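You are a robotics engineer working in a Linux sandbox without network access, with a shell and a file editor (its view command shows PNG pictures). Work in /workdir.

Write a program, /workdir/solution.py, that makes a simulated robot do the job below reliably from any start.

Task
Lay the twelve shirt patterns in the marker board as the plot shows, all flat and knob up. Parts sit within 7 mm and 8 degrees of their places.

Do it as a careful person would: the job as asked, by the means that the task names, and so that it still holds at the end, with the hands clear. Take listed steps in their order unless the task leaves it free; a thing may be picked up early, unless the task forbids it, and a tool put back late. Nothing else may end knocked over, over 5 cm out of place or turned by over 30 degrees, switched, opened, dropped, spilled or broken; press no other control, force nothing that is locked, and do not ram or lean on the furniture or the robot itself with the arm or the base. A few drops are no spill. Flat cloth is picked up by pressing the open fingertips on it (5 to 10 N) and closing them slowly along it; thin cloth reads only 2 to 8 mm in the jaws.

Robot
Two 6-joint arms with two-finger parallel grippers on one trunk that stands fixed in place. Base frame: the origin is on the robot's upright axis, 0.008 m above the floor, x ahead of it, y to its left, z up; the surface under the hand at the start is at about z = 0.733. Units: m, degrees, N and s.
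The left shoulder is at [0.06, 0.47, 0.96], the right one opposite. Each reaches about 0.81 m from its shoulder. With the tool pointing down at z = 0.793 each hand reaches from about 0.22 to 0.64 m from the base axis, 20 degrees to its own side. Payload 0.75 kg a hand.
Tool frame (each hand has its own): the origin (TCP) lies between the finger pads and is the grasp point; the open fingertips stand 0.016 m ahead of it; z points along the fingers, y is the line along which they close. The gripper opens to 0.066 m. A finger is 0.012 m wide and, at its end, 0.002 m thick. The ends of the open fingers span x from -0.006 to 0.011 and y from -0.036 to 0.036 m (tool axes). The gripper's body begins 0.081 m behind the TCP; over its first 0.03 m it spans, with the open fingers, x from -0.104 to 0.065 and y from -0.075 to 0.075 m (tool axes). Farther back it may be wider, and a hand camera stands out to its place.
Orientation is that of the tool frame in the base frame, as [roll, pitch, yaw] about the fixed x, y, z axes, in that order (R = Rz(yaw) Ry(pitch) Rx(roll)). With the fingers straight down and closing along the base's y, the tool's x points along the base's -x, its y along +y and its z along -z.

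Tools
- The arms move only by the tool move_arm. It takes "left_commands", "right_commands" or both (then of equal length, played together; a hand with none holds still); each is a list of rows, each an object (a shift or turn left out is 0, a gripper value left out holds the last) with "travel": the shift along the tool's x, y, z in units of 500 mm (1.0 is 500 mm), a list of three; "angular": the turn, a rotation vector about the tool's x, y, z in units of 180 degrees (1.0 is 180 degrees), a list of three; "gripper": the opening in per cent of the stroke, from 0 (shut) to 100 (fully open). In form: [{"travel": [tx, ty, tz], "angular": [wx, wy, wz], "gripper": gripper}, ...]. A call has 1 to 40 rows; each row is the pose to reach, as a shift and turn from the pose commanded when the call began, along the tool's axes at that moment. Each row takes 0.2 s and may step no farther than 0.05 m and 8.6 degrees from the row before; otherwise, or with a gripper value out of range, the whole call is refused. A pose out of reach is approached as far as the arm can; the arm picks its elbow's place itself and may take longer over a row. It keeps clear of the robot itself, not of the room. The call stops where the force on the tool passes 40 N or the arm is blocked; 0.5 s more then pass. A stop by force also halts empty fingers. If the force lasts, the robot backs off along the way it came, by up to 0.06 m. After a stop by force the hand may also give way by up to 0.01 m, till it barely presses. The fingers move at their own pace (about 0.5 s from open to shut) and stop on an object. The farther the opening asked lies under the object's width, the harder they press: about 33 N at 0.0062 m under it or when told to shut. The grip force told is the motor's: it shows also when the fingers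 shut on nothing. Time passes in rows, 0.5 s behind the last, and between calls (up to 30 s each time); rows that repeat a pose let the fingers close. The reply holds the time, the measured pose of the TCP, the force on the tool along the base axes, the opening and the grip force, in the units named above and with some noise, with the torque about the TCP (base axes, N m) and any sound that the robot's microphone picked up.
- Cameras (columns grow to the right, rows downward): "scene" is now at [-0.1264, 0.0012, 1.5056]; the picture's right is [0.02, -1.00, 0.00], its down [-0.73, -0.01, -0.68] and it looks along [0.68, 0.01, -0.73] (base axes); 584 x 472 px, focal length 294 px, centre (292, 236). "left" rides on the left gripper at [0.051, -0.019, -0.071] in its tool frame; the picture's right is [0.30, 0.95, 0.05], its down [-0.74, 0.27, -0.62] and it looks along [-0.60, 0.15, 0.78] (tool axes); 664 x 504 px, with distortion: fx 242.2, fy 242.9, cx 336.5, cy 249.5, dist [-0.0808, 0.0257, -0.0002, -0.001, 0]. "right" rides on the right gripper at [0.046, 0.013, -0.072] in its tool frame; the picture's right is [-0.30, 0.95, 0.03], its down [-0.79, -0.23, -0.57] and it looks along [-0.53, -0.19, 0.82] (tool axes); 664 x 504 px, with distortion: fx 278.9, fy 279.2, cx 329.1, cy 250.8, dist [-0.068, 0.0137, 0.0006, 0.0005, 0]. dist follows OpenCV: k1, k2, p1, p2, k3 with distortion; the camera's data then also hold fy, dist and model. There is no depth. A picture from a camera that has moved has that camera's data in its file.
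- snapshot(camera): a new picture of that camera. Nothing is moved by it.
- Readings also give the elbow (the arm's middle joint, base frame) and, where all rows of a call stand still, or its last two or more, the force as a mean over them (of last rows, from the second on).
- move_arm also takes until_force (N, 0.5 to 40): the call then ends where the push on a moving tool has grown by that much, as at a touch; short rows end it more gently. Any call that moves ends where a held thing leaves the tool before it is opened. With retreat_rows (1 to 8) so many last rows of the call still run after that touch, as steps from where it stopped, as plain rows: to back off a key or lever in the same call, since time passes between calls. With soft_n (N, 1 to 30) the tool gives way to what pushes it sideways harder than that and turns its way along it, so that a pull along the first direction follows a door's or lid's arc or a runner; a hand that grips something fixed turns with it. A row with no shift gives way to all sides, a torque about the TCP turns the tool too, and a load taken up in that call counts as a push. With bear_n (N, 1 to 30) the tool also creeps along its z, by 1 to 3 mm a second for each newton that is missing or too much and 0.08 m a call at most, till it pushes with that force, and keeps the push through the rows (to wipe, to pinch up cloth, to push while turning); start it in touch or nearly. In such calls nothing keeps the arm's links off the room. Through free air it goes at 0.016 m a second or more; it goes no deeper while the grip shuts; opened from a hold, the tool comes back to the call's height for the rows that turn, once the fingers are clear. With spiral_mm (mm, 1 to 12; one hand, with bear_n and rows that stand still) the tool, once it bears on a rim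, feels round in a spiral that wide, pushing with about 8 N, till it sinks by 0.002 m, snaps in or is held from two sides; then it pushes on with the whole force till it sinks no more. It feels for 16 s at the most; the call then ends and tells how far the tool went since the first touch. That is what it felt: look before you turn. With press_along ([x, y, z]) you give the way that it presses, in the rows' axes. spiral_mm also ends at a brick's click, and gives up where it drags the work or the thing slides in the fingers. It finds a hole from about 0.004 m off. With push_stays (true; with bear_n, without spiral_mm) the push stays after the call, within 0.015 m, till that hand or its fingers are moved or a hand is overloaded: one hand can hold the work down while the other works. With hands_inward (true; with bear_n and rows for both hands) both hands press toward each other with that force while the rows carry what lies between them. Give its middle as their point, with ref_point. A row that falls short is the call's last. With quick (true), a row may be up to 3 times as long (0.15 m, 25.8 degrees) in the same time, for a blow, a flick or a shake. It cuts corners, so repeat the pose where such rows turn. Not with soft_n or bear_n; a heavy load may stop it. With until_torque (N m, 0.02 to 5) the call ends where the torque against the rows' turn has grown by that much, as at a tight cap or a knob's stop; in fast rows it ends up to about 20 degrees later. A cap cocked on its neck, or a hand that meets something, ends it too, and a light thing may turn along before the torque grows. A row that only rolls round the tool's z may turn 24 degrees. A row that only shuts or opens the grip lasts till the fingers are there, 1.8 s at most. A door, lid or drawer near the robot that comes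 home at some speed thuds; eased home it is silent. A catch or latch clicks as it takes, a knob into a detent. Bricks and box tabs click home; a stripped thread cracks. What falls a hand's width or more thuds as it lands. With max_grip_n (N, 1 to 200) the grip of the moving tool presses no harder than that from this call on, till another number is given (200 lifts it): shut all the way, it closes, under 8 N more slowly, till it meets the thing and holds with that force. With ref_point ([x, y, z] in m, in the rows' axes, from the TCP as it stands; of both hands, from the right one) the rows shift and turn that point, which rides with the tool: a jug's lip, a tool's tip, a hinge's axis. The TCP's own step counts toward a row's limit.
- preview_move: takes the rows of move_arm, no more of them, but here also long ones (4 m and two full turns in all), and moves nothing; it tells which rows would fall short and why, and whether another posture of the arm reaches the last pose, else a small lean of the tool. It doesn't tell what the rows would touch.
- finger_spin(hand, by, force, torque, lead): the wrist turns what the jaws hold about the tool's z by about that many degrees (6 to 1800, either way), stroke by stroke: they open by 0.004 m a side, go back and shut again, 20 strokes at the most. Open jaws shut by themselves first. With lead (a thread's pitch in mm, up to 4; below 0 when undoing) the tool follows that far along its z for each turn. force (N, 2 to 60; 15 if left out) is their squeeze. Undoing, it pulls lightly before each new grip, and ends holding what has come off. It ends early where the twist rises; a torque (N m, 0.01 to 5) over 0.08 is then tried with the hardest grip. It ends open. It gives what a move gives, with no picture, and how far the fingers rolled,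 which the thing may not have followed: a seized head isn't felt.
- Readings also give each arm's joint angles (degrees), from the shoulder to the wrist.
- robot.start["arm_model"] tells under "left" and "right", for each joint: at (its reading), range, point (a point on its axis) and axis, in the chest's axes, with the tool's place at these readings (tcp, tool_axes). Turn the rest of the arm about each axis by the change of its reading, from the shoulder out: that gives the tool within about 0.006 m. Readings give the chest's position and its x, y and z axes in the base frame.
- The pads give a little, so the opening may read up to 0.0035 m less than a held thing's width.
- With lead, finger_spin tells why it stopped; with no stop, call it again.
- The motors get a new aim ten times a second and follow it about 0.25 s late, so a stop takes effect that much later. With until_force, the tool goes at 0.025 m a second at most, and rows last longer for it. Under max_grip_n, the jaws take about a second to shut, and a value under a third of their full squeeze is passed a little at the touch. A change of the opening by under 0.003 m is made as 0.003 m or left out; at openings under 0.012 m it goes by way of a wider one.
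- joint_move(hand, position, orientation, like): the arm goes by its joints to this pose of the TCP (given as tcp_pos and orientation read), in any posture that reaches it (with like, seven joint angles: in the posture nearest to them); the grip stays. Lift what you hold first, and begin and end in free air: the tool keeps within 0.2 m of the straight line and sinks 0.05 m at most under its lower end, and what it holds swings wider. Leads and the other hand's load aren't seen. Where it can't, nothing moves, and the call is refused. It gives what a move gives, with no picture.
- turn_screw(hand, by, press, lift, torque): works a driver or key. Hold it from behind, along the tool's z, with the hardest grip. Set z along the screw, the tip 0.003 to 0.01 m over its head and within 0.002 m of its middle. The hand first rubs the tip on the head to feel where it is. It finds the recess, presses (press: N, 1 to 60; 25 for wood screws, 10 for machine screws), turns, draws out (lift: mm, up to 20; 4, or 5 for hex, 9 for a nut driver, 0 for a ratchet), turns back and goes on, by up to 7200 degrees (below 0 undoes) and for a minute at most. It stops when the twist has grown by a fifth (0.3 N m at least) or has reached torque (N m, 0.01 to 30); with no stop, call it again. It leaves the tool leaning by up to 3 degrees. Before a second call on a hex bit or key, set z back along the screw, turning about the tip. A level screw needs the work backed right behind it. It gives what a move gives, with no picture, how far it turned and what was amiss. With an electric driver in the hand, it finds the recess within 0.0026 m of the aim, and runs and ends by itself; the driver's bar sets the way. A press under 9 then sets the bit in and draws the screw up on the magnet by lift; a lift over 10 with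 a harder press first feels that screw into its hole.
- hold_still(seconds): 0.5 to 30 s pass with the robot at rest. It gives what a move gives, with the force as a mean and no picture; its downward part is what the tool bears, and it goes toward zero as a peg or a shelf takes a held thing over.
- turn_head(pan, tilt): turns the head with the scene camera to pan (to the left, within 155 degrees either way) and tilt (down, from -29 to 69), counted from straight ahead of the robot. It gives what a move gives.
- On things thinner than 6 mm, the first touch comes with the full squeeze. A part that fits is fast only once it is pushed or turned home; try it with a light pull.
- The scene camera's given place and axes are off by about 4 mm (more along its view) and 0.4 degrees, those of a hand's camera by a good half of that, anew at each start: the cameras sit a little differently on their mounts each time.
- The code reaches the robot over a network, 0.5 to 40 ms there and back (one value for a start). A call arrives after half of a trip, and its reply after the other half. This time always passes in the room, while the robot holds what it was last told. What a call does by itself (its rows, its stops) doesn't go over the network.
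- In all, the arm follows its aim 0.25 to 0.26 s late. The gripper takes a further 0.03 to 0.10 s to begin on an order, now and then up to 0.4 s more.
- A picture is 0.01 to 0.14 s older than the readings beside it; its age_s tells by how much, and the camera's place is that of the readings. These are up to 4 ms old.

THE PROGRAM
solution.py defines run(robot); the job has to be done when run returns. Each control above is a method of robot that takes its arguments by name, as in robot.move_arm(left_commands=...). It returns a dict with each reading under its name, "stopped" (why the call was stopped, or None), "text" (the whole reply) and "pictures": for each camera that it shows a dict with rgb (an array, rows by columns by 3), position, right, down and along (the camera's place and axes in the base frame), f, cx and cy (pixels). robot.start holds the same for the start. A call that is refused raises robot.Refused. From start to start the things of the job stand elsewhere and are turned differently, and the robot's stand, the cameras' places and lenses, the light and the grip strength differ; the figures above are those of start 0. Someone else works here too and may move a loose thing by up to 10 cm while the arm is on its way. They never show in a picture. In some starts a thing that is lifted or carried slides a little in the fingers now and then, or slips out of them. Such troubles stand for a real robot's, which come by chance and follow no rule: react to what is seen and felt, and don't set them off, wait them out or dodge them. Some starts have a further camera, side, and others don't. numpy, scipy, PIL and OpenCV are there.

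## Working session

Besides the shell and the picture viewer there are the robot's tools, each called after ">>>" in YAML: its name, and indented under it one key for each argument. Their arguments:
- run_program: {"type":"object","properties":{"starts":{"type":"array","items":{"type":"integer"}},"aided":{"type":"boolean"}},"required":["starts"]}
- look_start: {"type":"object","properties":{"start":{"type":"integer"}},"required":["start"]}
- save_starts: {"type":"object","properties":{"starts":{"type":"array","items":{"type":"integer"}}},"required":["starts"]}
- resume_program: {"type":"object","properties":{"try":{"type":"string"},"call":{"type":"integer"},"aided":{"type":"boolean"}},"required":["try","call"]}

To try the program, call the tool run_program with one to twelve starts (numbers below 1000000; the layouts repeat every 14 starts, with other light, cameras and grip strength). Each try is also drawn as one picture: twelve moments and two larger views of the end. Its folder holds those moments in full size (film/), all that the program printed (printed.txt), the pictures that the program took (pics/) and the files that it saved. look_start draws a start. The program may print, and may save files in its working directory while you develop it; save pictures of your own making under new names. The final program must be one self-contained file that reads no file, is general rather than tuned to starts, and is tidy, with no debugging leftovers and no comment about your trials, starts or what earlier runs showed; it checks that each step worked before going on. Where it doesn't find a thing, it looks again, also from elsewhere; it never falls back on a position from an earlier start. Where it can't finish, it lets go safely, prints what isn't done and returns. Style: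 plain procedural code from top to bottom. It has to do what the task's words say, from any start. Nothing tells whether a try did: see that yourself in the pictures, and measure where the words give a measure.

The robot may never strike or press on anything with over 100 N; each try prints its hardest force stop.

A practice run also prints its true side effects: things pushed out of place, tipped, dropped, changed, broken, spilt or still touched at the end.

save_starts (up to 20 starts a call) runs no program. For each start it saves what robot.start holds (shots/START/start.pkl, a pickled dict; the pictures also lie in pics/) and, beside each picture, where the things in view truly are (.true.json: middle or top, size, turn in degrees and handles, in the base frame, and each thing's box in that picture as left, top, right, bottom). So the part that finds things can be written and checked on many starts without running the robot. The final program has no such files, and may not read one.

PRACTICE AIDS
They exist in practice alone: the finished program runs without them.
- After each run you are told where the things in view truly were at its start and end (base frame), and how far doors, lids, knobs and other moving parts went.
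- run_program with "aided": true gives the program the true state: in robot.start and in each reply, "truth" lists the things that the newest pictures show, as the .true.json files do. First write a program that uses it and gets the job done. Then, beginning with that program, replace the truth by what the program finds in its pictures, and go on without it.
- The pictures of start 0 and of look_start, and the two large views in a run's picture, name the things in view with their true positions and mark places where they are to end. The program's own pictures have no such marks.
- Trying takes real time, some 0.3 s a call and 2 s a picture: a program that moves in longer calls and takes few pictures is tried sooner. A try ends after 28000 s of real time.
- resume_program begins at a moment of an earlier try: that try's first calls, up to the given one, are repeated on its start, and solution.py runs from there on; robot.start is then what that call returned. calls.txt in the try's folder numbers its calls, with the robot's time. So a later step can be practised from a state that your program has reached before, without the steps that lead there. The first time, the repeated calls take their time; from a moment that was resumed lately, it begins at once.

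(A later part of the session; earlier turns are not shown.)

```bash
cd /workdir && ls . dev runs && cat dev/lib0.py dev/lib1.py dev/lib2.py dev/lib3.py dev/vis0.py
```

```text
.:
dev
pics
runs
shots
solution.py
start0

dev:
a.png
cal0.pkl
cal0b.pkl
cal3.pkl
cal3b.pkl
finger.pkl
fingerviews.pkl
kin.py
lib0.py
lib1.py
lib2.py
lib3.py
m_a.png
m_b.png
m_c.png
mont.py
mosaic.pkl
mosaic.png
plotviews.pkl
t1.py
t10.py
t11.py
t2.py
t3.py
t4.py
t5.py
t6.py
t7.py
t8.py
t9.py
vis0.py

runs:
002_start1
003_start0
004_start0
004_start3
004_start6
005_start0
005_start3
006_start0
006_start11
006_start2
006_start5
007_start5
import numpy as np, pickle, time
from scipy.spatial.transform import Rotation as Ro
LOG=[]
S={}
def rec(tag,r):
    S['r']=r
    d={k:v for k,v in r.items() if k!='pictures'}
    d['tag']=tag
    LOG.append(d)
    return r
def snap(robot,cam,tag=''):
    t=time.time()
    r=robot.snapshot(camera=cam)
    d={k:v for k,v in r.items() if k!='pictures'}
    d['pictures']={c:dict(p) for c,p in r['pictures'].items()}
    d['tag']='snap '+tag; d['cam']=cam
    d['last']={k:v for k,v in S['r'].items() if k!='pictures'}
    LOG.append(d)
    return r
def pose(h):
    r=S['r']
    return np.array(r[h+'_tcp_pos']),Ro.from_euler('xyz',r[h+'_orientation'],degrees=True).as_matrix()
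def down(yaw=0,pitch=0):
    return Ro.from_euler('z',yaw,degrees=True).as_matrix()@Ro.from_euler('y',-pitch,degrees=True).as_matrix()@np.diag([-1.,1,-1])
def rel(robot,h,dp,dr=(0,0,0),grip=None,step=0.04,hold=0,tag='',**kw):
    p,R=pose(h)
    t=R.T@np.array(dp,float); w=R.T@np.array(dr,float)
    n=int(max(1,np.ceil(np.linalg.norm(t)/step),np.ceil(np.degrees(np.linalg.norm(w))/8)))
    rows=[{'travel':list(t*k/n/0.5),'angular':list(w*k/n/np.pi)} for k in range(1,n+1)]
    rows+= [dict(rows[-1]) for _ in range(hold)]
    if grip is not None:
        for r in rows: r['gripper']=grip
    r=rec(tag,robot.move_arm(**{h+'_commands':rows},**kw))
    LOG[-1]['cmd']=(h,t,w)
    return r
def goto(robot,h,P,Rt,**kw):
    p,R=pose(h)
    return rel(robot,h,np.array(P)-p,Ro.from_matrix(Rt@R.T).as_rotvec(),**kw)
def save():
    pickle.dump(LOG,open('log.pkl','wb'))
C={}
def jm(robot,h,P,R,tag='jm'):
    r=rec(tag,robot.joint_move(hand=h,position=list(map(float,P)),orientation=list(Ro.from_matrix(R).as_euler('xyz',degrees=True))))
    C[h]=(np.array(P,float),R); LOG[-1]['C']=(h,)+C[h]
    return r
def path(robot,h,poses,grip=None,tag='',step=0.04,**kw):
    p0,R0=C[h]; rows=[]; p,R=p0,R0
    for P,Rt in poses:
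        P=np.array(P,float); w=Ro.from_matrix(R.T@Rt).as_rotvec()
        n=int(max(1,np.ceil(np.linalg.norm(P-p)/step),np.ceil(np.degrees(np.linalg.norm(w))/8)))
        for k in range(1,n+1):
            pk=p+(P-p)*k/n; Rk=R@Ro.from_rotvec(w*k/n).as_matrix()
            rows.append({'travel':list(R0.T@(pk-p0)/0.5),'angular':list(Ro.from_matrix(R0.T@Rk).as_rotvec()/np.pi)})
            if grip is not None: rows[-1]['gripper']=grip
        p,R=P,Rt
    r=rec(tag,robot.move_arm(**{h+'_commands':rows},**kw))
    C[h]=(p,R); LOG[-1]['C']=(h,p,R)
    if r['stopped']: print('STOP',tag,r['stopped'])
    return r
def go(robot,h,P,R,**kw):
    return path(robot,h,[(P,R),(P,R)],**kw)
import cv2
def find_board(pic,z=0.738):
    xs=np.arange(0.66,0.2,-0.002); ys=np.arange(0.4,-0.4,-0.002)
    X,Y=np.meshgrid(xs,ys,indexing='ij'); P=np.stack([X,Y,X*0+z],-1)-pic['position']
    w=P@pic['along']; u=pic['f']*(P@pic['right'])/w+pic['cx']; v=pic['f']*(P@pic['down'])/w+pic['cy']
    im=cv2.remap(pic['rgb'],u.astype('f4'),v.astype('f4'),cv2.INTER_LINEAR).astype(float)
    im/=np.percentile(im.reshape(-1,3),70,axis=0)
    m=((im[...,2]>1.15*im[...,0])&(im[...,0]<0.55)&(im[...,2]>im[...,1])).astype('u1')
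    m=cv2.morphologyEx(m,cv2.MORPH_OPEN,np.ones((5,5)))
    c=max(cv2.findContours(m,0,1)[0],key=cv2.contourArea)
    (a,b),(w,h),an=cv2.minAreaRect(c); an=(an+45)%90-45
    return np.array([0.66-b*.002,0.4-a*.002,0]),-np.radians(an),sorted([w*.002,h*.002])
JOINTS = [0, 1, 3, 4, 5, 6]
ARMS = {}
def rot(v): return cv2.Rodrigues(np.asarray(v, float))[0]
def rotvec(R): return Ro.from_matrix(R).as_rotvec()
def wrap(a): return (a + np.pi) % (2 * np.pi) - np.pi
def chain(arm, q):
    R, t, axes, points = np.eye(3), np.zeros(3), [], []
    for axis, point, angle in zip(arm['axes'], arm['points'], q):
        axes.append(R @ axis); points.append(R @ point + t)
        turn = rot(axis * angle)
        t, R = t + R @ (point - turn @ point), R @ turn
    return R @ arm['tcp'] + t, R @ arm['tool'], np.array(axes), np.array(points)
def load_arm(start, hand):
    m = start['arm_model'][hand]; chest = np.array(start['chest position'])
    axes = np.array(m['axis'])[JOINTS]
    arm = dict(axes=axes / np.linalg.norm(axes, axis=1)[:, None], points=np.array(m['point'])[JOINTS] + chest, tcp=m['tcp'] + chest, tool=Ro.from_matrix(np.array(m['tool_axes']).T).as_matrix())
    arm['tcp'], arm['tool'], arm['axes'], arm['points'] = chain(arm, -np.radians(m['at'])[JOINTS])
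    arm['raw']=dict(arm)
    arm['axes'], arm['tool'] = np.round(arm['axes']), np.round(arm['tool'])
    arm['points'][:, 1] = arm['tcp'][1] = arm['points'][1, 1]
    arm['points'][3:, 0] = arm['tcp'][0] = arm['points'][2, 0]
    ARMS[hand] = arm
def ik(arm, p, R):
    shoulder, elbow, wrist = arm['points'][[1, 2, 4]]
    upper, fore = np.linalg.norm(elbow - shoulder), np.linalg.norm(wrist - elbow)
    w = p - R[:, 2] * np.linalg.norm(arm['tcp'] - wrist) - shoulder
    c = (w @ w - upper**2 - fore**2) / (2 * upper * fore)
    bend = np.arccos(np.clip(c, -1, 1))
    crank = np.arctan2(*(elbow - shoulder)[[0, 2]])
    heading = np.arctan2(w[1], w[0])
    q1 = np.arctan2(np.hypot(w[0], w[1]), w[2]) - np.arctan2(fore * np.sin(bend), upper + fore * np.cos(bend)) - crank
    M = (rot([0, 0, heading]) @ rot([0, q1 + bend + crank, 0])).T @ R @ arm['tool'].T
    q = np.array([heading, q1, bend + crank, np.arctan2(M[1, 2], M[0, 2]), np.arccos(np.clip(M[2, 2],-1,1)), np.arctan2(M[2, 1], -M[2, 0])])
    return q * arm['axes'].sum(1)
def okq(q): return np.degrees(q[2])>26 and np.degrees(q[1])<68 and abs(np.degrees(q[5]))<165 and 8<np.degrees(q[4])<120 and abs(np.degrees(q[3]))<90
from kin import *
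from scipy.optimize import least_squares
from scipy import ndimage as ndi
def proj(p,X):
    D=p.get('dist',np.zeros(5)); z=np.maximum(X[...,2],1e-3); x=X[...,0]/z; y=X[...,1]/z; r=np.minimum(x*x+y*y,4); k=1+D[0]*r+D[1]*r*r
    return np.stack([p['f']*(x*k+2*D[2]*x*y+D[3]*(r+2*x*x))+p['cx']-.5,p.get('fy',p['f'])*(y*k+D[2]*(r+2*y*y)+2*D[3]*x*y)+p['cy']-.5],-1)
def campose(p): return np.array(p['position']),Ro.from_matrix(np.stack([p['right'],p['down'],p['along']],1)).as_matrix()
def samp(im,uv): 
    return cv2.remap(im,uv[...,0].astype('f4'),uv[...,1].astype('f4'),cv2.INTER_LINEAR,borderMode=cv2.BORDER_REPLICATE)
def rz(a): return rot([0,0,a])
```

```bash
cd /workdir && cat dev/t9.py dev/t10.py dev/mont.py; cat dev/t8.py; ls runs/006_start0 | head; ls runs/006_start0/pics | head -100
```

```text
import pickle; from vis0 import *
np.set_printoptions(precision=2,suppress=True,linewidth=200,sign=' ')
V=[]
for s in range(14):
    st=pickle.load(open(f'../shots/{s}/start.pkl','rb'))
    for h in ('left','right'):
        P,R=Arm(st,h).read(st); p=st['pictures'][h]; c,Rc=campose(p); V.append((p,R.T@(c-P),R.T@Rc,st[h+'_width']))
def verts(f,w,sg):
    # tip rect x0,x1,y0,y1,z ; base rect at z=-15
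    o=[[x,sg*(w/2*1e3+y),z] for (x0,x1,y0,y1,x2,x3,z) in ((f[0],f[1],f[2],f[3],f[0],f[1],f[4]),(f[5],f[6],f[7],f[8],f[5],f[9],-10)) for x,y in ((x0,y0),(x1,y0),(x3,y1),(x2,y1))]
    return np.array(o)/1e3
f0=np.array([-6,6,0,2,16,-11,11,0,12,11.]); f=f0.copy(); X=np.zeros((len(V),6))
for rng in (30,20,10,5,3,2):
    M=[]
    for k,(p,c,R,w) in enumerate(V):
        g=np.log(p['rgb'].astype('f4').max(2)+20); g=p['rgb'].astype('f4').mean(2); mm=[]
        for sg in (1,-1):
            v=verts(f,w,sg); pr=lambda v:proj(p,(v-c-X[k,:3]/1e3)@(rot(np.radians(X[k,3:]))@R)); u=pr(v)
            hl=cv2.convexHull(u.astype('f4'),returnPoints=False).ravel()
            for a,b in zip(hl,np.roll(hl,-1)):
                if a>3 and b>3: continue
                n=int(np.linalg.norm(u[a]-u[b])/5)
                if n<1: continue
                t=(np.arange(n)+1)/(n+1); q=pr(v[a]+t[:,None]*(v[b]-v[a])); d=u[b]-u[a]; m=np.array([d[1],-d[0]])/np.linalg.norm(d); m*=np.sign(m@(u[a]-u.mean(0)))
                s=np.arange(-rng-4,rng+4.1,.5); P=samp(g,q[:,None]+s[None,:,None]*m); G=ndi.gaussian_filter1d(P,1.5,axis=1,order=1)*2
                okc=(np.roll(P,7,1)<90)&(abs(s)<=rng); j=np.clip(np.argmax(G*okc,1),1,len(s)-2); i=np.arange(n); A,B,C=G[i,j-1],G[i,j],G[i,j+1]
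                e=q+m*(s[j]+.25*(A-C)/(A-2*B+C-1e-9))[:,None]
                mm+=[(sg,a,b,t[i],*e[i],*m) for i in range(n) if B[i]>6 and okc[i,j[i]] and B[i]>=max(A[i],C[i])]
        M.append(np.array(mm))
    def one(f,x,k):
        p,c,R,w=V[k]; m=M[k]; v=verts(f,w,1); a,b=m[:,1].astype(int),m[:,2].astype(int); P=v[a]+m[:,3:4]*(v[b]-v[a]); P[:,1]*=m[:,0]
        return np.sum((proj(p,(P-c-x[:3]/1e3)@(rot(np.radians(x[3:]))@R))-m[:,4:6])*m[:,6:],1)
    def res(y):
        r=np.concatenate([one(y[:10],y[10+6*k:16+6*k],k) for k in range(len(V))])/(rng/6)
        return np.r_[np.sign(r)*np.sqrt(np.log1p(r*r)),(y[10:].reshape(-1,6)/[2,2,2,.15,.15,.15]).ravel(),(y[:10]-f0)/(3 if rng<25 else .1)]
    r=least_squares(res,np.r_[f,X.ravel()],max_nfev=8); f=r.x[:10]; X=r.x[10:].reshape(-1,6); print(rng,f,np.median(np.abs(r.fun))*rng/6)
print(X[:8]); print(X.mean(0),X.std(0)); print('cam axes std',np.std([X[k,:3]@V[k][2] for k in range(len(V))],0))
pickle.dump((f,X),open('finger.pkl','wb'))
L=pickle.load(open('../runs/003_start0/log.pkl','rb')); l=[l for l in L if 'cam' in l][-1]
V.append((l['pictures']['left'],V[0][1],V[0][2],l['last']['left_width'])); X=np.r_[X,X[:1]]
ims=[]
for k in (0,1,28):
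    p,c,R,w=V[k]; im=np.ascontiguousarray((255*(p['rgb'][...,::-1]/255)**.6).astype('u1'))
    for sg in (1,-1):
        u=proj(p,(verts(f,w,sg)-c-X[k,:3]/1e3)@(rot(np.radians(X[k,3:]))@R))
        for a,b in [(i,(i+1)%4) for i in range(4)]+[(i,i+4) for i in range(4)]+[(4+i,4+(i+1)%4) for i in range(4)]: cv2.line(im,tuple((u[a]*16).astype(int)),tuple((u[b]*16).astype(int)),(0,0,255),1,16,4)
    ims.append(im)
cv2.imwrite('a.png',np.hstack(ims))
pickle.dump((V,X),open('fingerviews.pkl','wb'))
import pickle
for f in ('lib0','lib1','lib2','lib3'): exec(open(f'/workdir/dev/{f}.py').read())
from scipy.optimize import least_squares
np.set_printoptions(precision=2,suppress=True,linewidth=200,sign=' ')
def qread(h,r):
    a=ARMS[h]; q=np.radians(r[h+'_joint angles'])[JOINTS]; p,R,A,P=chain(a,q)
    Je=np.cross(A,P[2]-P).T*[1,1,0,0,0,0]
    J=np.vstack([np.eye(6)/5e-4,np.cross(A,p-P).T/1e-4,A.T/7e-4,Je/3e-4])
    e=np.r_[np.zeros(6),(r[h+'_tcp_pos']-p)/1e-4,rotvec(Ro.from_euler('xyz',r[h+'_orientation'],degrees=True).as_matrix()@R.T)/7e-4,(r[h+'_elbow']-P[2])/3e-4]
    d=np.linalg.lstsq(J,e,rcond=None)[0]; RES.append(e-J@d)
    return q+d
RES=[]
def torque(a,q):
    p,R,A,P=chain(a,q)
    ms=[(0.8,(P[1]+P[2])/2,2),(0.7,(P[2]+P[4])/2,4),(0.9,P[4]+(p-P[4])*.45-R[:,0]*.01,6)]
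    return np.array([sum(m*9.81*np.cross(c-P[j],[0,0,-1])@A[j] for m,c,n in ms if j<n) for j in range(6)])
if __name__=='__main__':
  rows=[]
  for s in (0,2,5,11):
    L=pickle.load(open(f'../runs/006_start{s}/log.pkl','rb'))
    for h in ('left','right'):
        load_arm(L[0],h); M=[l for l in L if 'qc' in l and l['C'][0]==h]
        qc=np.degrees([l['qc'] for l in M]); qm=np.degrees([qread(h,l) for l in M]); T=np.array([torque(ARMS[h],np.radians(q)) for q in qm]); fine=np.array([l['tag']=='fine' for l in M])[1:]
        out=[];row=[]
        for j in range(6):
            def res(x):
                u=qc[1:,j]+x[0]*T[1:,j]; f=x[1]+x[2]*abs(T[1:,j]); return np.r_[np.clip(qm[:-1,j],u-f,u+f)-qm[1:,j],x*.02]
            r=least_squares(res,[.2,.2,0],loss='soft_l1',f_scale=.05); out.append(np.r_[r.x,np.std(r.fun[:-3][fine]),np.std(r.fun[:-3][~fine])])
            im=np.full((220,300,3),255,'u1'); cv2.line(im,(0,110),(300,110),(200,)*3); cv2.line(im,(150,0),(150,220),(200,)*3); cv2.rectangle(im,(0,0),(299,219),(0,0,0))
            u=qc[1:,j]+r.x[0]*T[1:,j]
            for a,b,fi in zip(u-qm[:-1,j],u-qm[1:,j],fine): cv2.circle(im,(int(150+np.clip(a,-2.8,2.8)*50),int(110-b*100)),2,(0,0,255) if fi else (255,0,0),-1)
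            row.append(im)
        print(s,h,*out); rows.append(np.hstack(row))
  print(np.std(RES,0))
  cv2.imwrite('a.png',np.vstack(rows[:4]))
import sys,cv2,numpy as np
out=sys.argv[1]; cols=int(sys.argv[2]); sc=float(sys.argv[3]); fs=sys.argv[4:]
ims=[]
for f in fs:
    im=cv2.imread(f); im=cv2.resize(im,(int(664*sc),int(504*sc)),interpolation=cv2.INTER_CUBIC if sc>1 else cv2.INTER_AREA)
    cv2.putText(im,f.split('/')[-1][:-4],(5,18),0,.55,(0,255,255),2); ims.append(im)
while len(ims)%cols: ims.append(ims[0]*0)
cv2.imwrite(out,np.vstack([np.hstack(ims[i:i+cols]) for i in range(0,len(ims),cols)]))
from t5 import *
def torque(a,q):
    p,R,J=a.fk(q); P,A=a.P,a.A
    ms=[(0.8,(P[1]+P[2])/2,2),(0.7,(P[2]+P[4])/2,4),(0.9,P[4]+(p-P[4])*.45-R[:,0]*.01,6)]
    return np.array([sum(m*9.81*np.cross(c-P[j],[0,0,-1])@A[j] for m,c,n in ms if j<n) for j in range(6)])
for s in (0,3):
  st,B0,O=pickle.load(open(f'cal{s}b.pkl','rb'))
  L=pickle.load(open(f'../runs/005_start{s}/log.pkl','rb'))
  for hh in ('left','right'):
    a=Arm(st,hh); D=[]
    seq=[l for l in L if 'C' in l and l['C'][0]==hh]; prev={l['clock']:np.sign(a.q(l)-a.q(k)) for k,l in zip(seq,seq[1:])}
    for h,l,p,idx,e,m,x in O:
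        if h!=hh: continue
        P,R=a.read(l); q=a.q(l); c0,R0=campose(p)
        # linearised pixel residuals
        def f(z):
            B=B0.copy(); B[6]+=z[6]; X,_=pts(B,c0+x[:3],idx); return np.sum((proj(p,(X-c0-x[:3]-z[:3])@(rot(z[3:6])@rot(x[3:])@R0))-e)*m,1)+z[7]
        r0=f(np.zeros(8)); J=np.stack([(f(np.eye(8)[i]*1e-5)-r0)/1e-5 for i in range(8)],1); w=1/np.sqrt(1+(r0/.2)**2)/.35
        D.append((q,torque(a,q),P,R,c0,R0,x,r0*w,J*w[:,None],prev[l['clock']],a.fk(q)))
    for name,use in [('off',''),('+flex','f'),('+gain','g'),('+sincos','gc'),('+lashdir','d'),('+lashgrav','l'),('+link','k'),('flex+gain','fg'),('fgl','fgl'),('fgd','fgd'),('all','fgcdlk')]:
        u=lambda c:1 if c in use else 1e-6
        sg=np.r_[[.05]*6,[.003]*3,[.005]*3,[.01]*3,.02,.004,[.02*u('f')]*6,[.005*u('l')]*6,[.02*u('g')]*6,[.02*u('c')]*12,[.003*u('d')]*6,.003,.2,[.005*u('k')]*3]
        def res(y):
            y=y*sg; o=[]
            for q,tq,P,R,c0,R0,x,r0,J,dr,(Pq,Rq,_) in D:
                P1,R1,_=a.fk(q+y[:6]+y[17:23]*tq+y[23:29]*np.tanh(tq/.02)+y[29:35]*q+y[35:41]*np.sin(q)+y[41:47]*np.cos(q)+y[47:53]*dr)
                P1=P1-Pq+P+y[55]*(a.P[2]-a.P[1])+y[56]*(a.P[4]-a.P[2])+y[57]*np.cross([0,0,1],P-a.P[0]); R1=R1@Rq.T@R
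                c=P1+R1@(R.T@(c0-P)+y[6:9]); Rc=R1@rot(y[9:12])@R.T@R0
                c=rz(y[15])@(c-B0[:3]-y[12:15])*(1+y[16])+B0[:3]; Rc=rz(y[15])@Rc
                z=np.r_[c-c0-x[:3],cv2.Rodrigues(Rc@(rot(x[3:])@R0).T)[0].ravel(),y[53:55]]
                o.append(J@z)
            return np.r_[np.concatenate(o),y/sg]
        y=np.zeros(len(sg)); act=np.where(sg>1e-6)[0]
        for it in range(3):
            r=res(y); Jy=np.stack([(res(y+np.eye(len(y))[i]*1e-2)-r)/1e-2 for i in act],1); y[act]-=np.linalg.lstsq(Jy,r,rcond=None)[0]
        r=res(y); y=y*sg
        print(s,hh,name,'chi2/pic %.1f'%(r@r/len(D)),end=' | ' if name!='all' else '\n')
    print('  dq',np.degrees(y[:6]),'cam',y[6:9]*1e3,np.degrees(y[9:12]),'board',y[12:15]*1e3,y[16:17]*100,'hf',(B0[6]+y[53])*1e3,y[54],'link',y[55:]*100,'\n  flex',np.degrees(y[17:23]),'lashg',np.degrees(y[23:29]),'lashd',np.degrees(y[47:53]),'\n  gain',np.degrees(y[29:35]),'sin',np.degrees(y[35:41]),'cos',np.degrees(y[41:47]))
calls.txt
film
film.png
log.pkl
pics
printed.txt
solution.py
000_left.json
000_left.png
000_right.json
000_right.png
000_scene.json
000_scene.png
003_scene.json
003_scene.png
005_left.json
005_left.png
007_left.json
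007_left.png
010_left.json
010_left.png
012_left.json
012_left.png
014_left.json
014_left.png
017_left.json
017_left.png
019_left.json
019_left.png
021_left.json
021_left.png
024_left.json
024_left.png
026_left.json
026_left.png
028_left.json
028_left.png
031_left.json
031_left.png
033_left.json
033_left.png
035_left.json
035_left.png
038_left.json
038_left.png
040_left.json
040_left.png
042_left.json
042_left.png
045_left.json
045_left.png
047_left.json
047_left.png
050_left.json
050_left.png
106_left.json
106_left.png
108_left.json
108_left.png
111_left.json
111_left.png
113_left.json
113_left.png
115_left.json
115_left.png
118_left.json
118_left.png
120_left.json
120_left.png
123_left.json
123_left.png
125_left.json
125_left.png
127_left.json
127_left.png
130_left.json
130_left.png
132_left.json
132_left.png
134_left.json
134_left.png
137_left.json
137_left.png
141_right.json
141_right.png
144_right.json
144_right.png
146_right.json
146_right.png
148_right.json
148_right.png
150_right.json
150_right.png
153_right.json
153_right.png
155_right.json
155_right.png
157_right.json
157_right.png
159_right.json
159_right.png
162_right.json
162_right.png
164_right.json
164_right.png
166_right.json
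166_right.png
```

```bash
cd /workdir && cat runs/006_start0/solution.py | tail -70; python3 - <<'E'
import pickle
L=pickle.load(open('runs/006_start0/log.pkl','rb'))
for i,l in enumerate(L):
    if 'cam' in l: print(i,l['cam'],l['tag'],end=' | ')
print()
print(L[0]['truth'])
E
cat start0/pics/000_left.json
```

```text
    axes = np.array(m['axis'])[JOINTS]
    arm = dict(axes=axes / np.linalg.norm(axes, axis=1)[:, None], points=np.array(m['point'])[JOINTS] + chest, tcp=m['tcp'] + chest, tool=Ro.from_matrix(np.array(m['tool_axes']).T).as_matrix())
    arm['tcp'], arm['tool'], arm['axes'], arm['points'] = chain(arm, -np.radians(m['at'])[JOINTS])
    arm['raw']=dict(arm)
    arm['axes'], arm['tool'] = np.round(arm['axes']), np.round(arm['tool'])
    arm['points'][:, 1] = arm['tcp'][1] = arm['points'][1, 1]
    arm['points'][3:, 0] = arm['tcp'][0] = arm['points'][2, 0]
    ARMS[hand] = arm
def ik(arm, p, R):
    shoulder, elbow, wrist = arm['points'][[1, 2, 4]]
    upper, fore = np.linalg.norm(elbow - shoulder), np.linalg.norm(wrist - elbow)
    w = p - R[:, 2] * np.linalg.norm(arm['tcp'] - wrist) - shoulder
    c = (w @ w - upper**2 - fore**2) / (2 * upper * fore)
    bend = np.arccos(np.clip(c, -1, 1))
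    crank = np.arctan2(*(elbow - shoulder)[[0, 2]])
    heading = np.arctan2(w[1], w[0])
    q1 = np.arctan2(np.hypot(w[0], w[1]), w[2]) - np.arctan2(fore * np.sin(bend), upper + fore * np.cos(bend)) - crank
    M = (rot([0, 0, heading]) @ rot([0, q1 + bend + crank, 0])).T @ R @ arm['tool'].T
    q = np.array([heading, q1, bend + crank, np.arctan2(M[1, 2], M[0, 2]), np.arccos(np.clip(M[2, 2],-1,1)), np.arctan2(M[2, 1], -M[2, 0])])
    return q * arm['axes'].sum(1)
def okq(q): return np.degrees(q[2])>26 and np.degrees(q[1])<68 and abs(np.degrees(q[5]))<165 and 8<np.degrees(q[4])<120 and abs(np.degrees(q[3]))<90
Q={}
def jpath(robot,h,qs,**kw):
    a=ARMS[h]; poses=[]; q=Q[h]
    for q1 in qs:
        n=1
        while True:
            ps=[chain(a,q+(q1-q)*k/n)[:2] for k in range(n+1)]
            if all(np.linalg.norm(u[0]-v[0])<0.039 and np.linalg.norm(rotvec(u[1].T@v[1]))<np.radians(7.9) for u,v in zip(ps,ps[1:])): break
            n+=1
        poses+=ps[1:]; q=q1
    for i in range(0,len(poses),40): r=path(robot,h,poses[i:i+40],**kw)
    Q[h]=q; LOG[-1]['qc']=q
    if any('reach' in k for k in r):
        print([(k,r[k]) for k in r if 'reach' in k]); p,R=pose(h); jm(robot,h,p+[0,0,.03],R); Q[h]=ik(a,p+[0,0,.03],R)
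def view(robot,h,P,R,tag,**kw):
    q=ik(ARMS[h],np.array(P,float),R)
    if okq(q):
        jpath(robot,h,[q,q],**kw)
        if tag: snap(robot,h,tag)
        return True
def run(robot):
    rec('start',robot.start)
    for h,sg in (('right',-1),('left',1)):
        load_arm(robot.start,h); jm(robot,h,[0.30,sg*0.55,1.05],down()); Q[h]=ik(ARMS[h],*C[h])
    r=snap(robot,'scene'); T=r['truth']
    B,a,_=find_board(r['pictures']['scene'])
    rng=np.random.default_rng(0)
    for h,sg in (('left',1),('right',-1)):
        for P,yaw,pit in (([0.30,sg*0.48,0.98],0,0),([0.48,sg*0.48,1.0],0,10),([0.46,sg*0.24,1.0],0,10),([0.30,sg*0.22,0.98],0,0)):
            view(robot,h,P,down(yaw,pit),'survey')
        for k in range(16):
          for _ in range(50):
            yaw=-sg*45+[0,40,80,120,60,0,-40,-80,-120,-60][k%10]+rng.uniform(-15,15)
            z=rng.uniform(0.85,0.98) if k<10 else 0.81; pit=rng.uniform(-12,15); d=0.03 if k<10 else 0.1
            P=B+[rng.uniform(-d,d),rng.uniform(-d,d),z]-(z-0.73)*np.tan(np.radians(20+pit))*np.array([np.cos(np.radians(yaw)),np.sin(np.radians(yaw)),0])
            if P[0]>0.3 and view(robot,h,P,down(yaw,pit)@Ro.from_euler('x',rng.uniform(-10,10),degrees=True).as_matrix(),'board',grip=100 if k<10 else [15,40][k%2]): break
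        for P,R in ((B+[-0.06,sg*0.07,0.82],down(-sg*45)),(B+[0.05,0,0.82],down(-sg*45,25))):
            view(robot,h,P,R,''); q0=Q[h]
            for k in range(22): jpath(robot,h,[q0+np.radians(rng.uniform(-1,1,6)*[.8,1.5,1.2,1.2,1.2,1.2])]*(1+k%2),tag='fine')
        view(robot,h,B+[-0.05,sg*0.05,0.9],down(),'')
        for t in T:
            if 'pattern' in t['name'] and t['centre'][1]*sg>0:
                x,y=t['centre'][:2]; hd=np.degrees(np.arctan2(y-sg*.47,x-.06))
                for yaw,z,g in ((0,0.85,40),(-sg*50,0.805,15)):
                    if x<0.3: z+=0.03; x=max(x,0.28)
                    view(robot,h,[x,y,z],down(yaw),'piece '+t['name'],grip=g) or view(robot,h,[x-.02,y,z+.01],down(hd,35),'piece '+t['name'],grip=g)
        view(robot,h,[0.40,sg*0.4,0.9],down(),'')
        view(robot,h,[0.30,sg*0.55,1.05],down(),'')
    save()
3 scene snap  | 5 left snap survey | 7 left snap survey | 9 left snap survey | 11 left snap survey | 13 left snap board | 15 left snap board | 17 left snap board | 19 left snap board | 21 left snap board | 23 left snap board | 25 left snap board | 27 left snap board | 29 left snap board | 31 left snap board | 33 left snap board | 35 left snap board | 37 left snap board | 39 left snap board | 41 left snap board | 43 left snap board | 92 left snap piece back pattern | 94 left snap piece back pattern | 96 left snap piece sleeve pattern | 98 left snap piece sleeve pattern | 100 left snap piece yoke pattern | 102 left snap piece yoke pattern | 104 left snap piece cuff pattern | 106 left snap piece cuff pattern | 108 left snap piece cuff pattern | 110 left snap piece cuff pattern | 112 left snap piece pocket pattern | 114 left snap piece pocket pattern | 116 left snap piece pocket pattern | 118 left snap piece pocket pattern | 122 right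 snap survey | 124 right snap survey | 126 right snap survey | 128 right snap survey | 130 right snap board | 132 right snap board | 134 right snap board | 136 right snap board | 138 right snap board | 140 right snap board | 142 right snap board | 144 right snap board | 146 right snap board | 148 right snap board | 150 right snap board | 152 right snap board | 154 right snap board | 203 right snap piece front pattern | 205 right snap piece front pattern | 207 right snap piece front pattern | 209 right snap piece front pattern | 211 right snap piece sleeve pattern | 213 right snap piece sleeve pattern | 215 right snap piece collar pattern | 217 right snap piece collar pattern | 219 right snap piece collar stand pattern | 221 right snap piece collar stand pattern | 
[{'name': 'back pattern', 'centre': [0.524, 0.354, 0.742], 'size': [0.141, 0.113, 0.019], 'yaw': -51.0, 'tilt': 0, 'foot_top_z': [0.733, 0.751]}, {'name': 'front pattern', 'centre': [0.236, -0.344, 0.742], 'size': [0.141, 0.059, 0.019], 'yaw': -92.0, 'tilt': 0, 'foot_top_z': [0.732, 0.751]}, {'name': 'front pattern', 'centre': [0.57, -0.176, 0.742], 'size': [0.141, 0.059, 0.019], 'yaw': -123.0, 'tilt': 0, 'foot_top_z': [0.732, 0.751]}, {'name': 'sleeve pattern', 'centre': [0.367, 0.337, 0.742], 'size': [0.115, 0.083, 0.019], 'yaw': 97.0, 'tilt': 0, 'foot_top_z': [0.732, 0.751]}, {'name': 'sleeve pattern', 'centre': [0.35, -0.142, 0.742], 'size': [0.115, 0.083, 0.019], 'yaw': 122.0, 'tilt': 0, 'foot_top_z': [0.733, 0.751]}, {'name': 'yoke pattern', 'centre': [0.274, 0.138, 0.742], 'size': [0.087, 0.023, 0.019], 'yaw': -94.0, 'tilt': 0, 'foot_top_z': [0.732, 0.751]}, {'name': 'collar pattern', 'centre': [0.436, -0.407, 0.742], 'size': [0.083, 0.016, 0.019], 'yaw': 104.0, 'tilt': 0, 'foot_top_z': [0.732, 0.751]},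 {'name': 'collar stand pattern', 'centre': [0.494, -0.37, 0.742], 'size': [0.087, 0.013, 0.019], 'yaw': -68.0, 'tilt': 0, 'foot_top_z': [0.732, 0.751]}, {'name': 'cuff pattern', 'centre': [0.627, 0.483, 0.742], 'size': [0.047, 0.019, 0.019], 'yaw': -100.0, 'tilt': 0, 'foot_top_z': [0.732, 0.751]}, {'name': 'cuff pattern', 'centre': [0.276, 0.374, 0.742], 'size': [0.047, 0.019, 0.019], 'yaw': 92.0, 'tilt': 0, 'foot_top_z': [0.732, 0.751]}, {'name': 'pocket pattern', 'centre': [0.425, 0.436, 0.742], 'size': [0.025, 0.028, 0.019], 'yaw': 65.0, 'tilt': 0, 'foot_top_z': [0.732, 0.751]}, {'name': 'pocket pattern', 'centre': [0.301, 0.467, 0.742], 'size': [0.025, 0.028, 0.019], 'yaw': -178.0, 'tilt': 0, 'foot_top_z': [0.732, 0.751]}]
{"position": [0.2695, 0.3376, 1.0714], "right": [-0.3021, 0.9521, -0.0463], "down": [0.7443, 0.266, 0.6126], "along": [0.5956, 0.1506, -0.789], "f": 242.2, "cx": 336.5, "cy": 249.5, "fy": 242.9, "dist": [-0.0808, 0.0257, -0.0002, -0.001, 0], "model": "radial", "age_s": 0.047}
```

View /workdir/runs/006_start0/pics/003_scene.png

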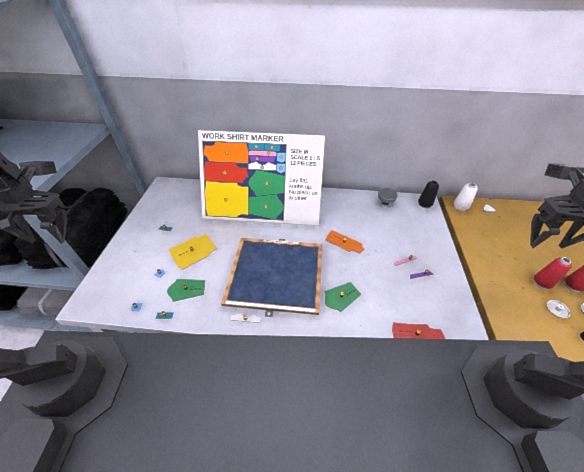

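```bash
cd /workdir && P=runs/006_start0/pics; python3 dev/mont.py dev/m_a.png 3 0.8 $P/005_left.png $P/007_left.png $P/010_left.png $P/014_left.png $P/038_left.png $P/040_left.png $P/106_left.png $P/108_left.png $P/118_left.png $P/115_left.png $P/127_left.png $P/132_left.png
```

```text
(no output)
```

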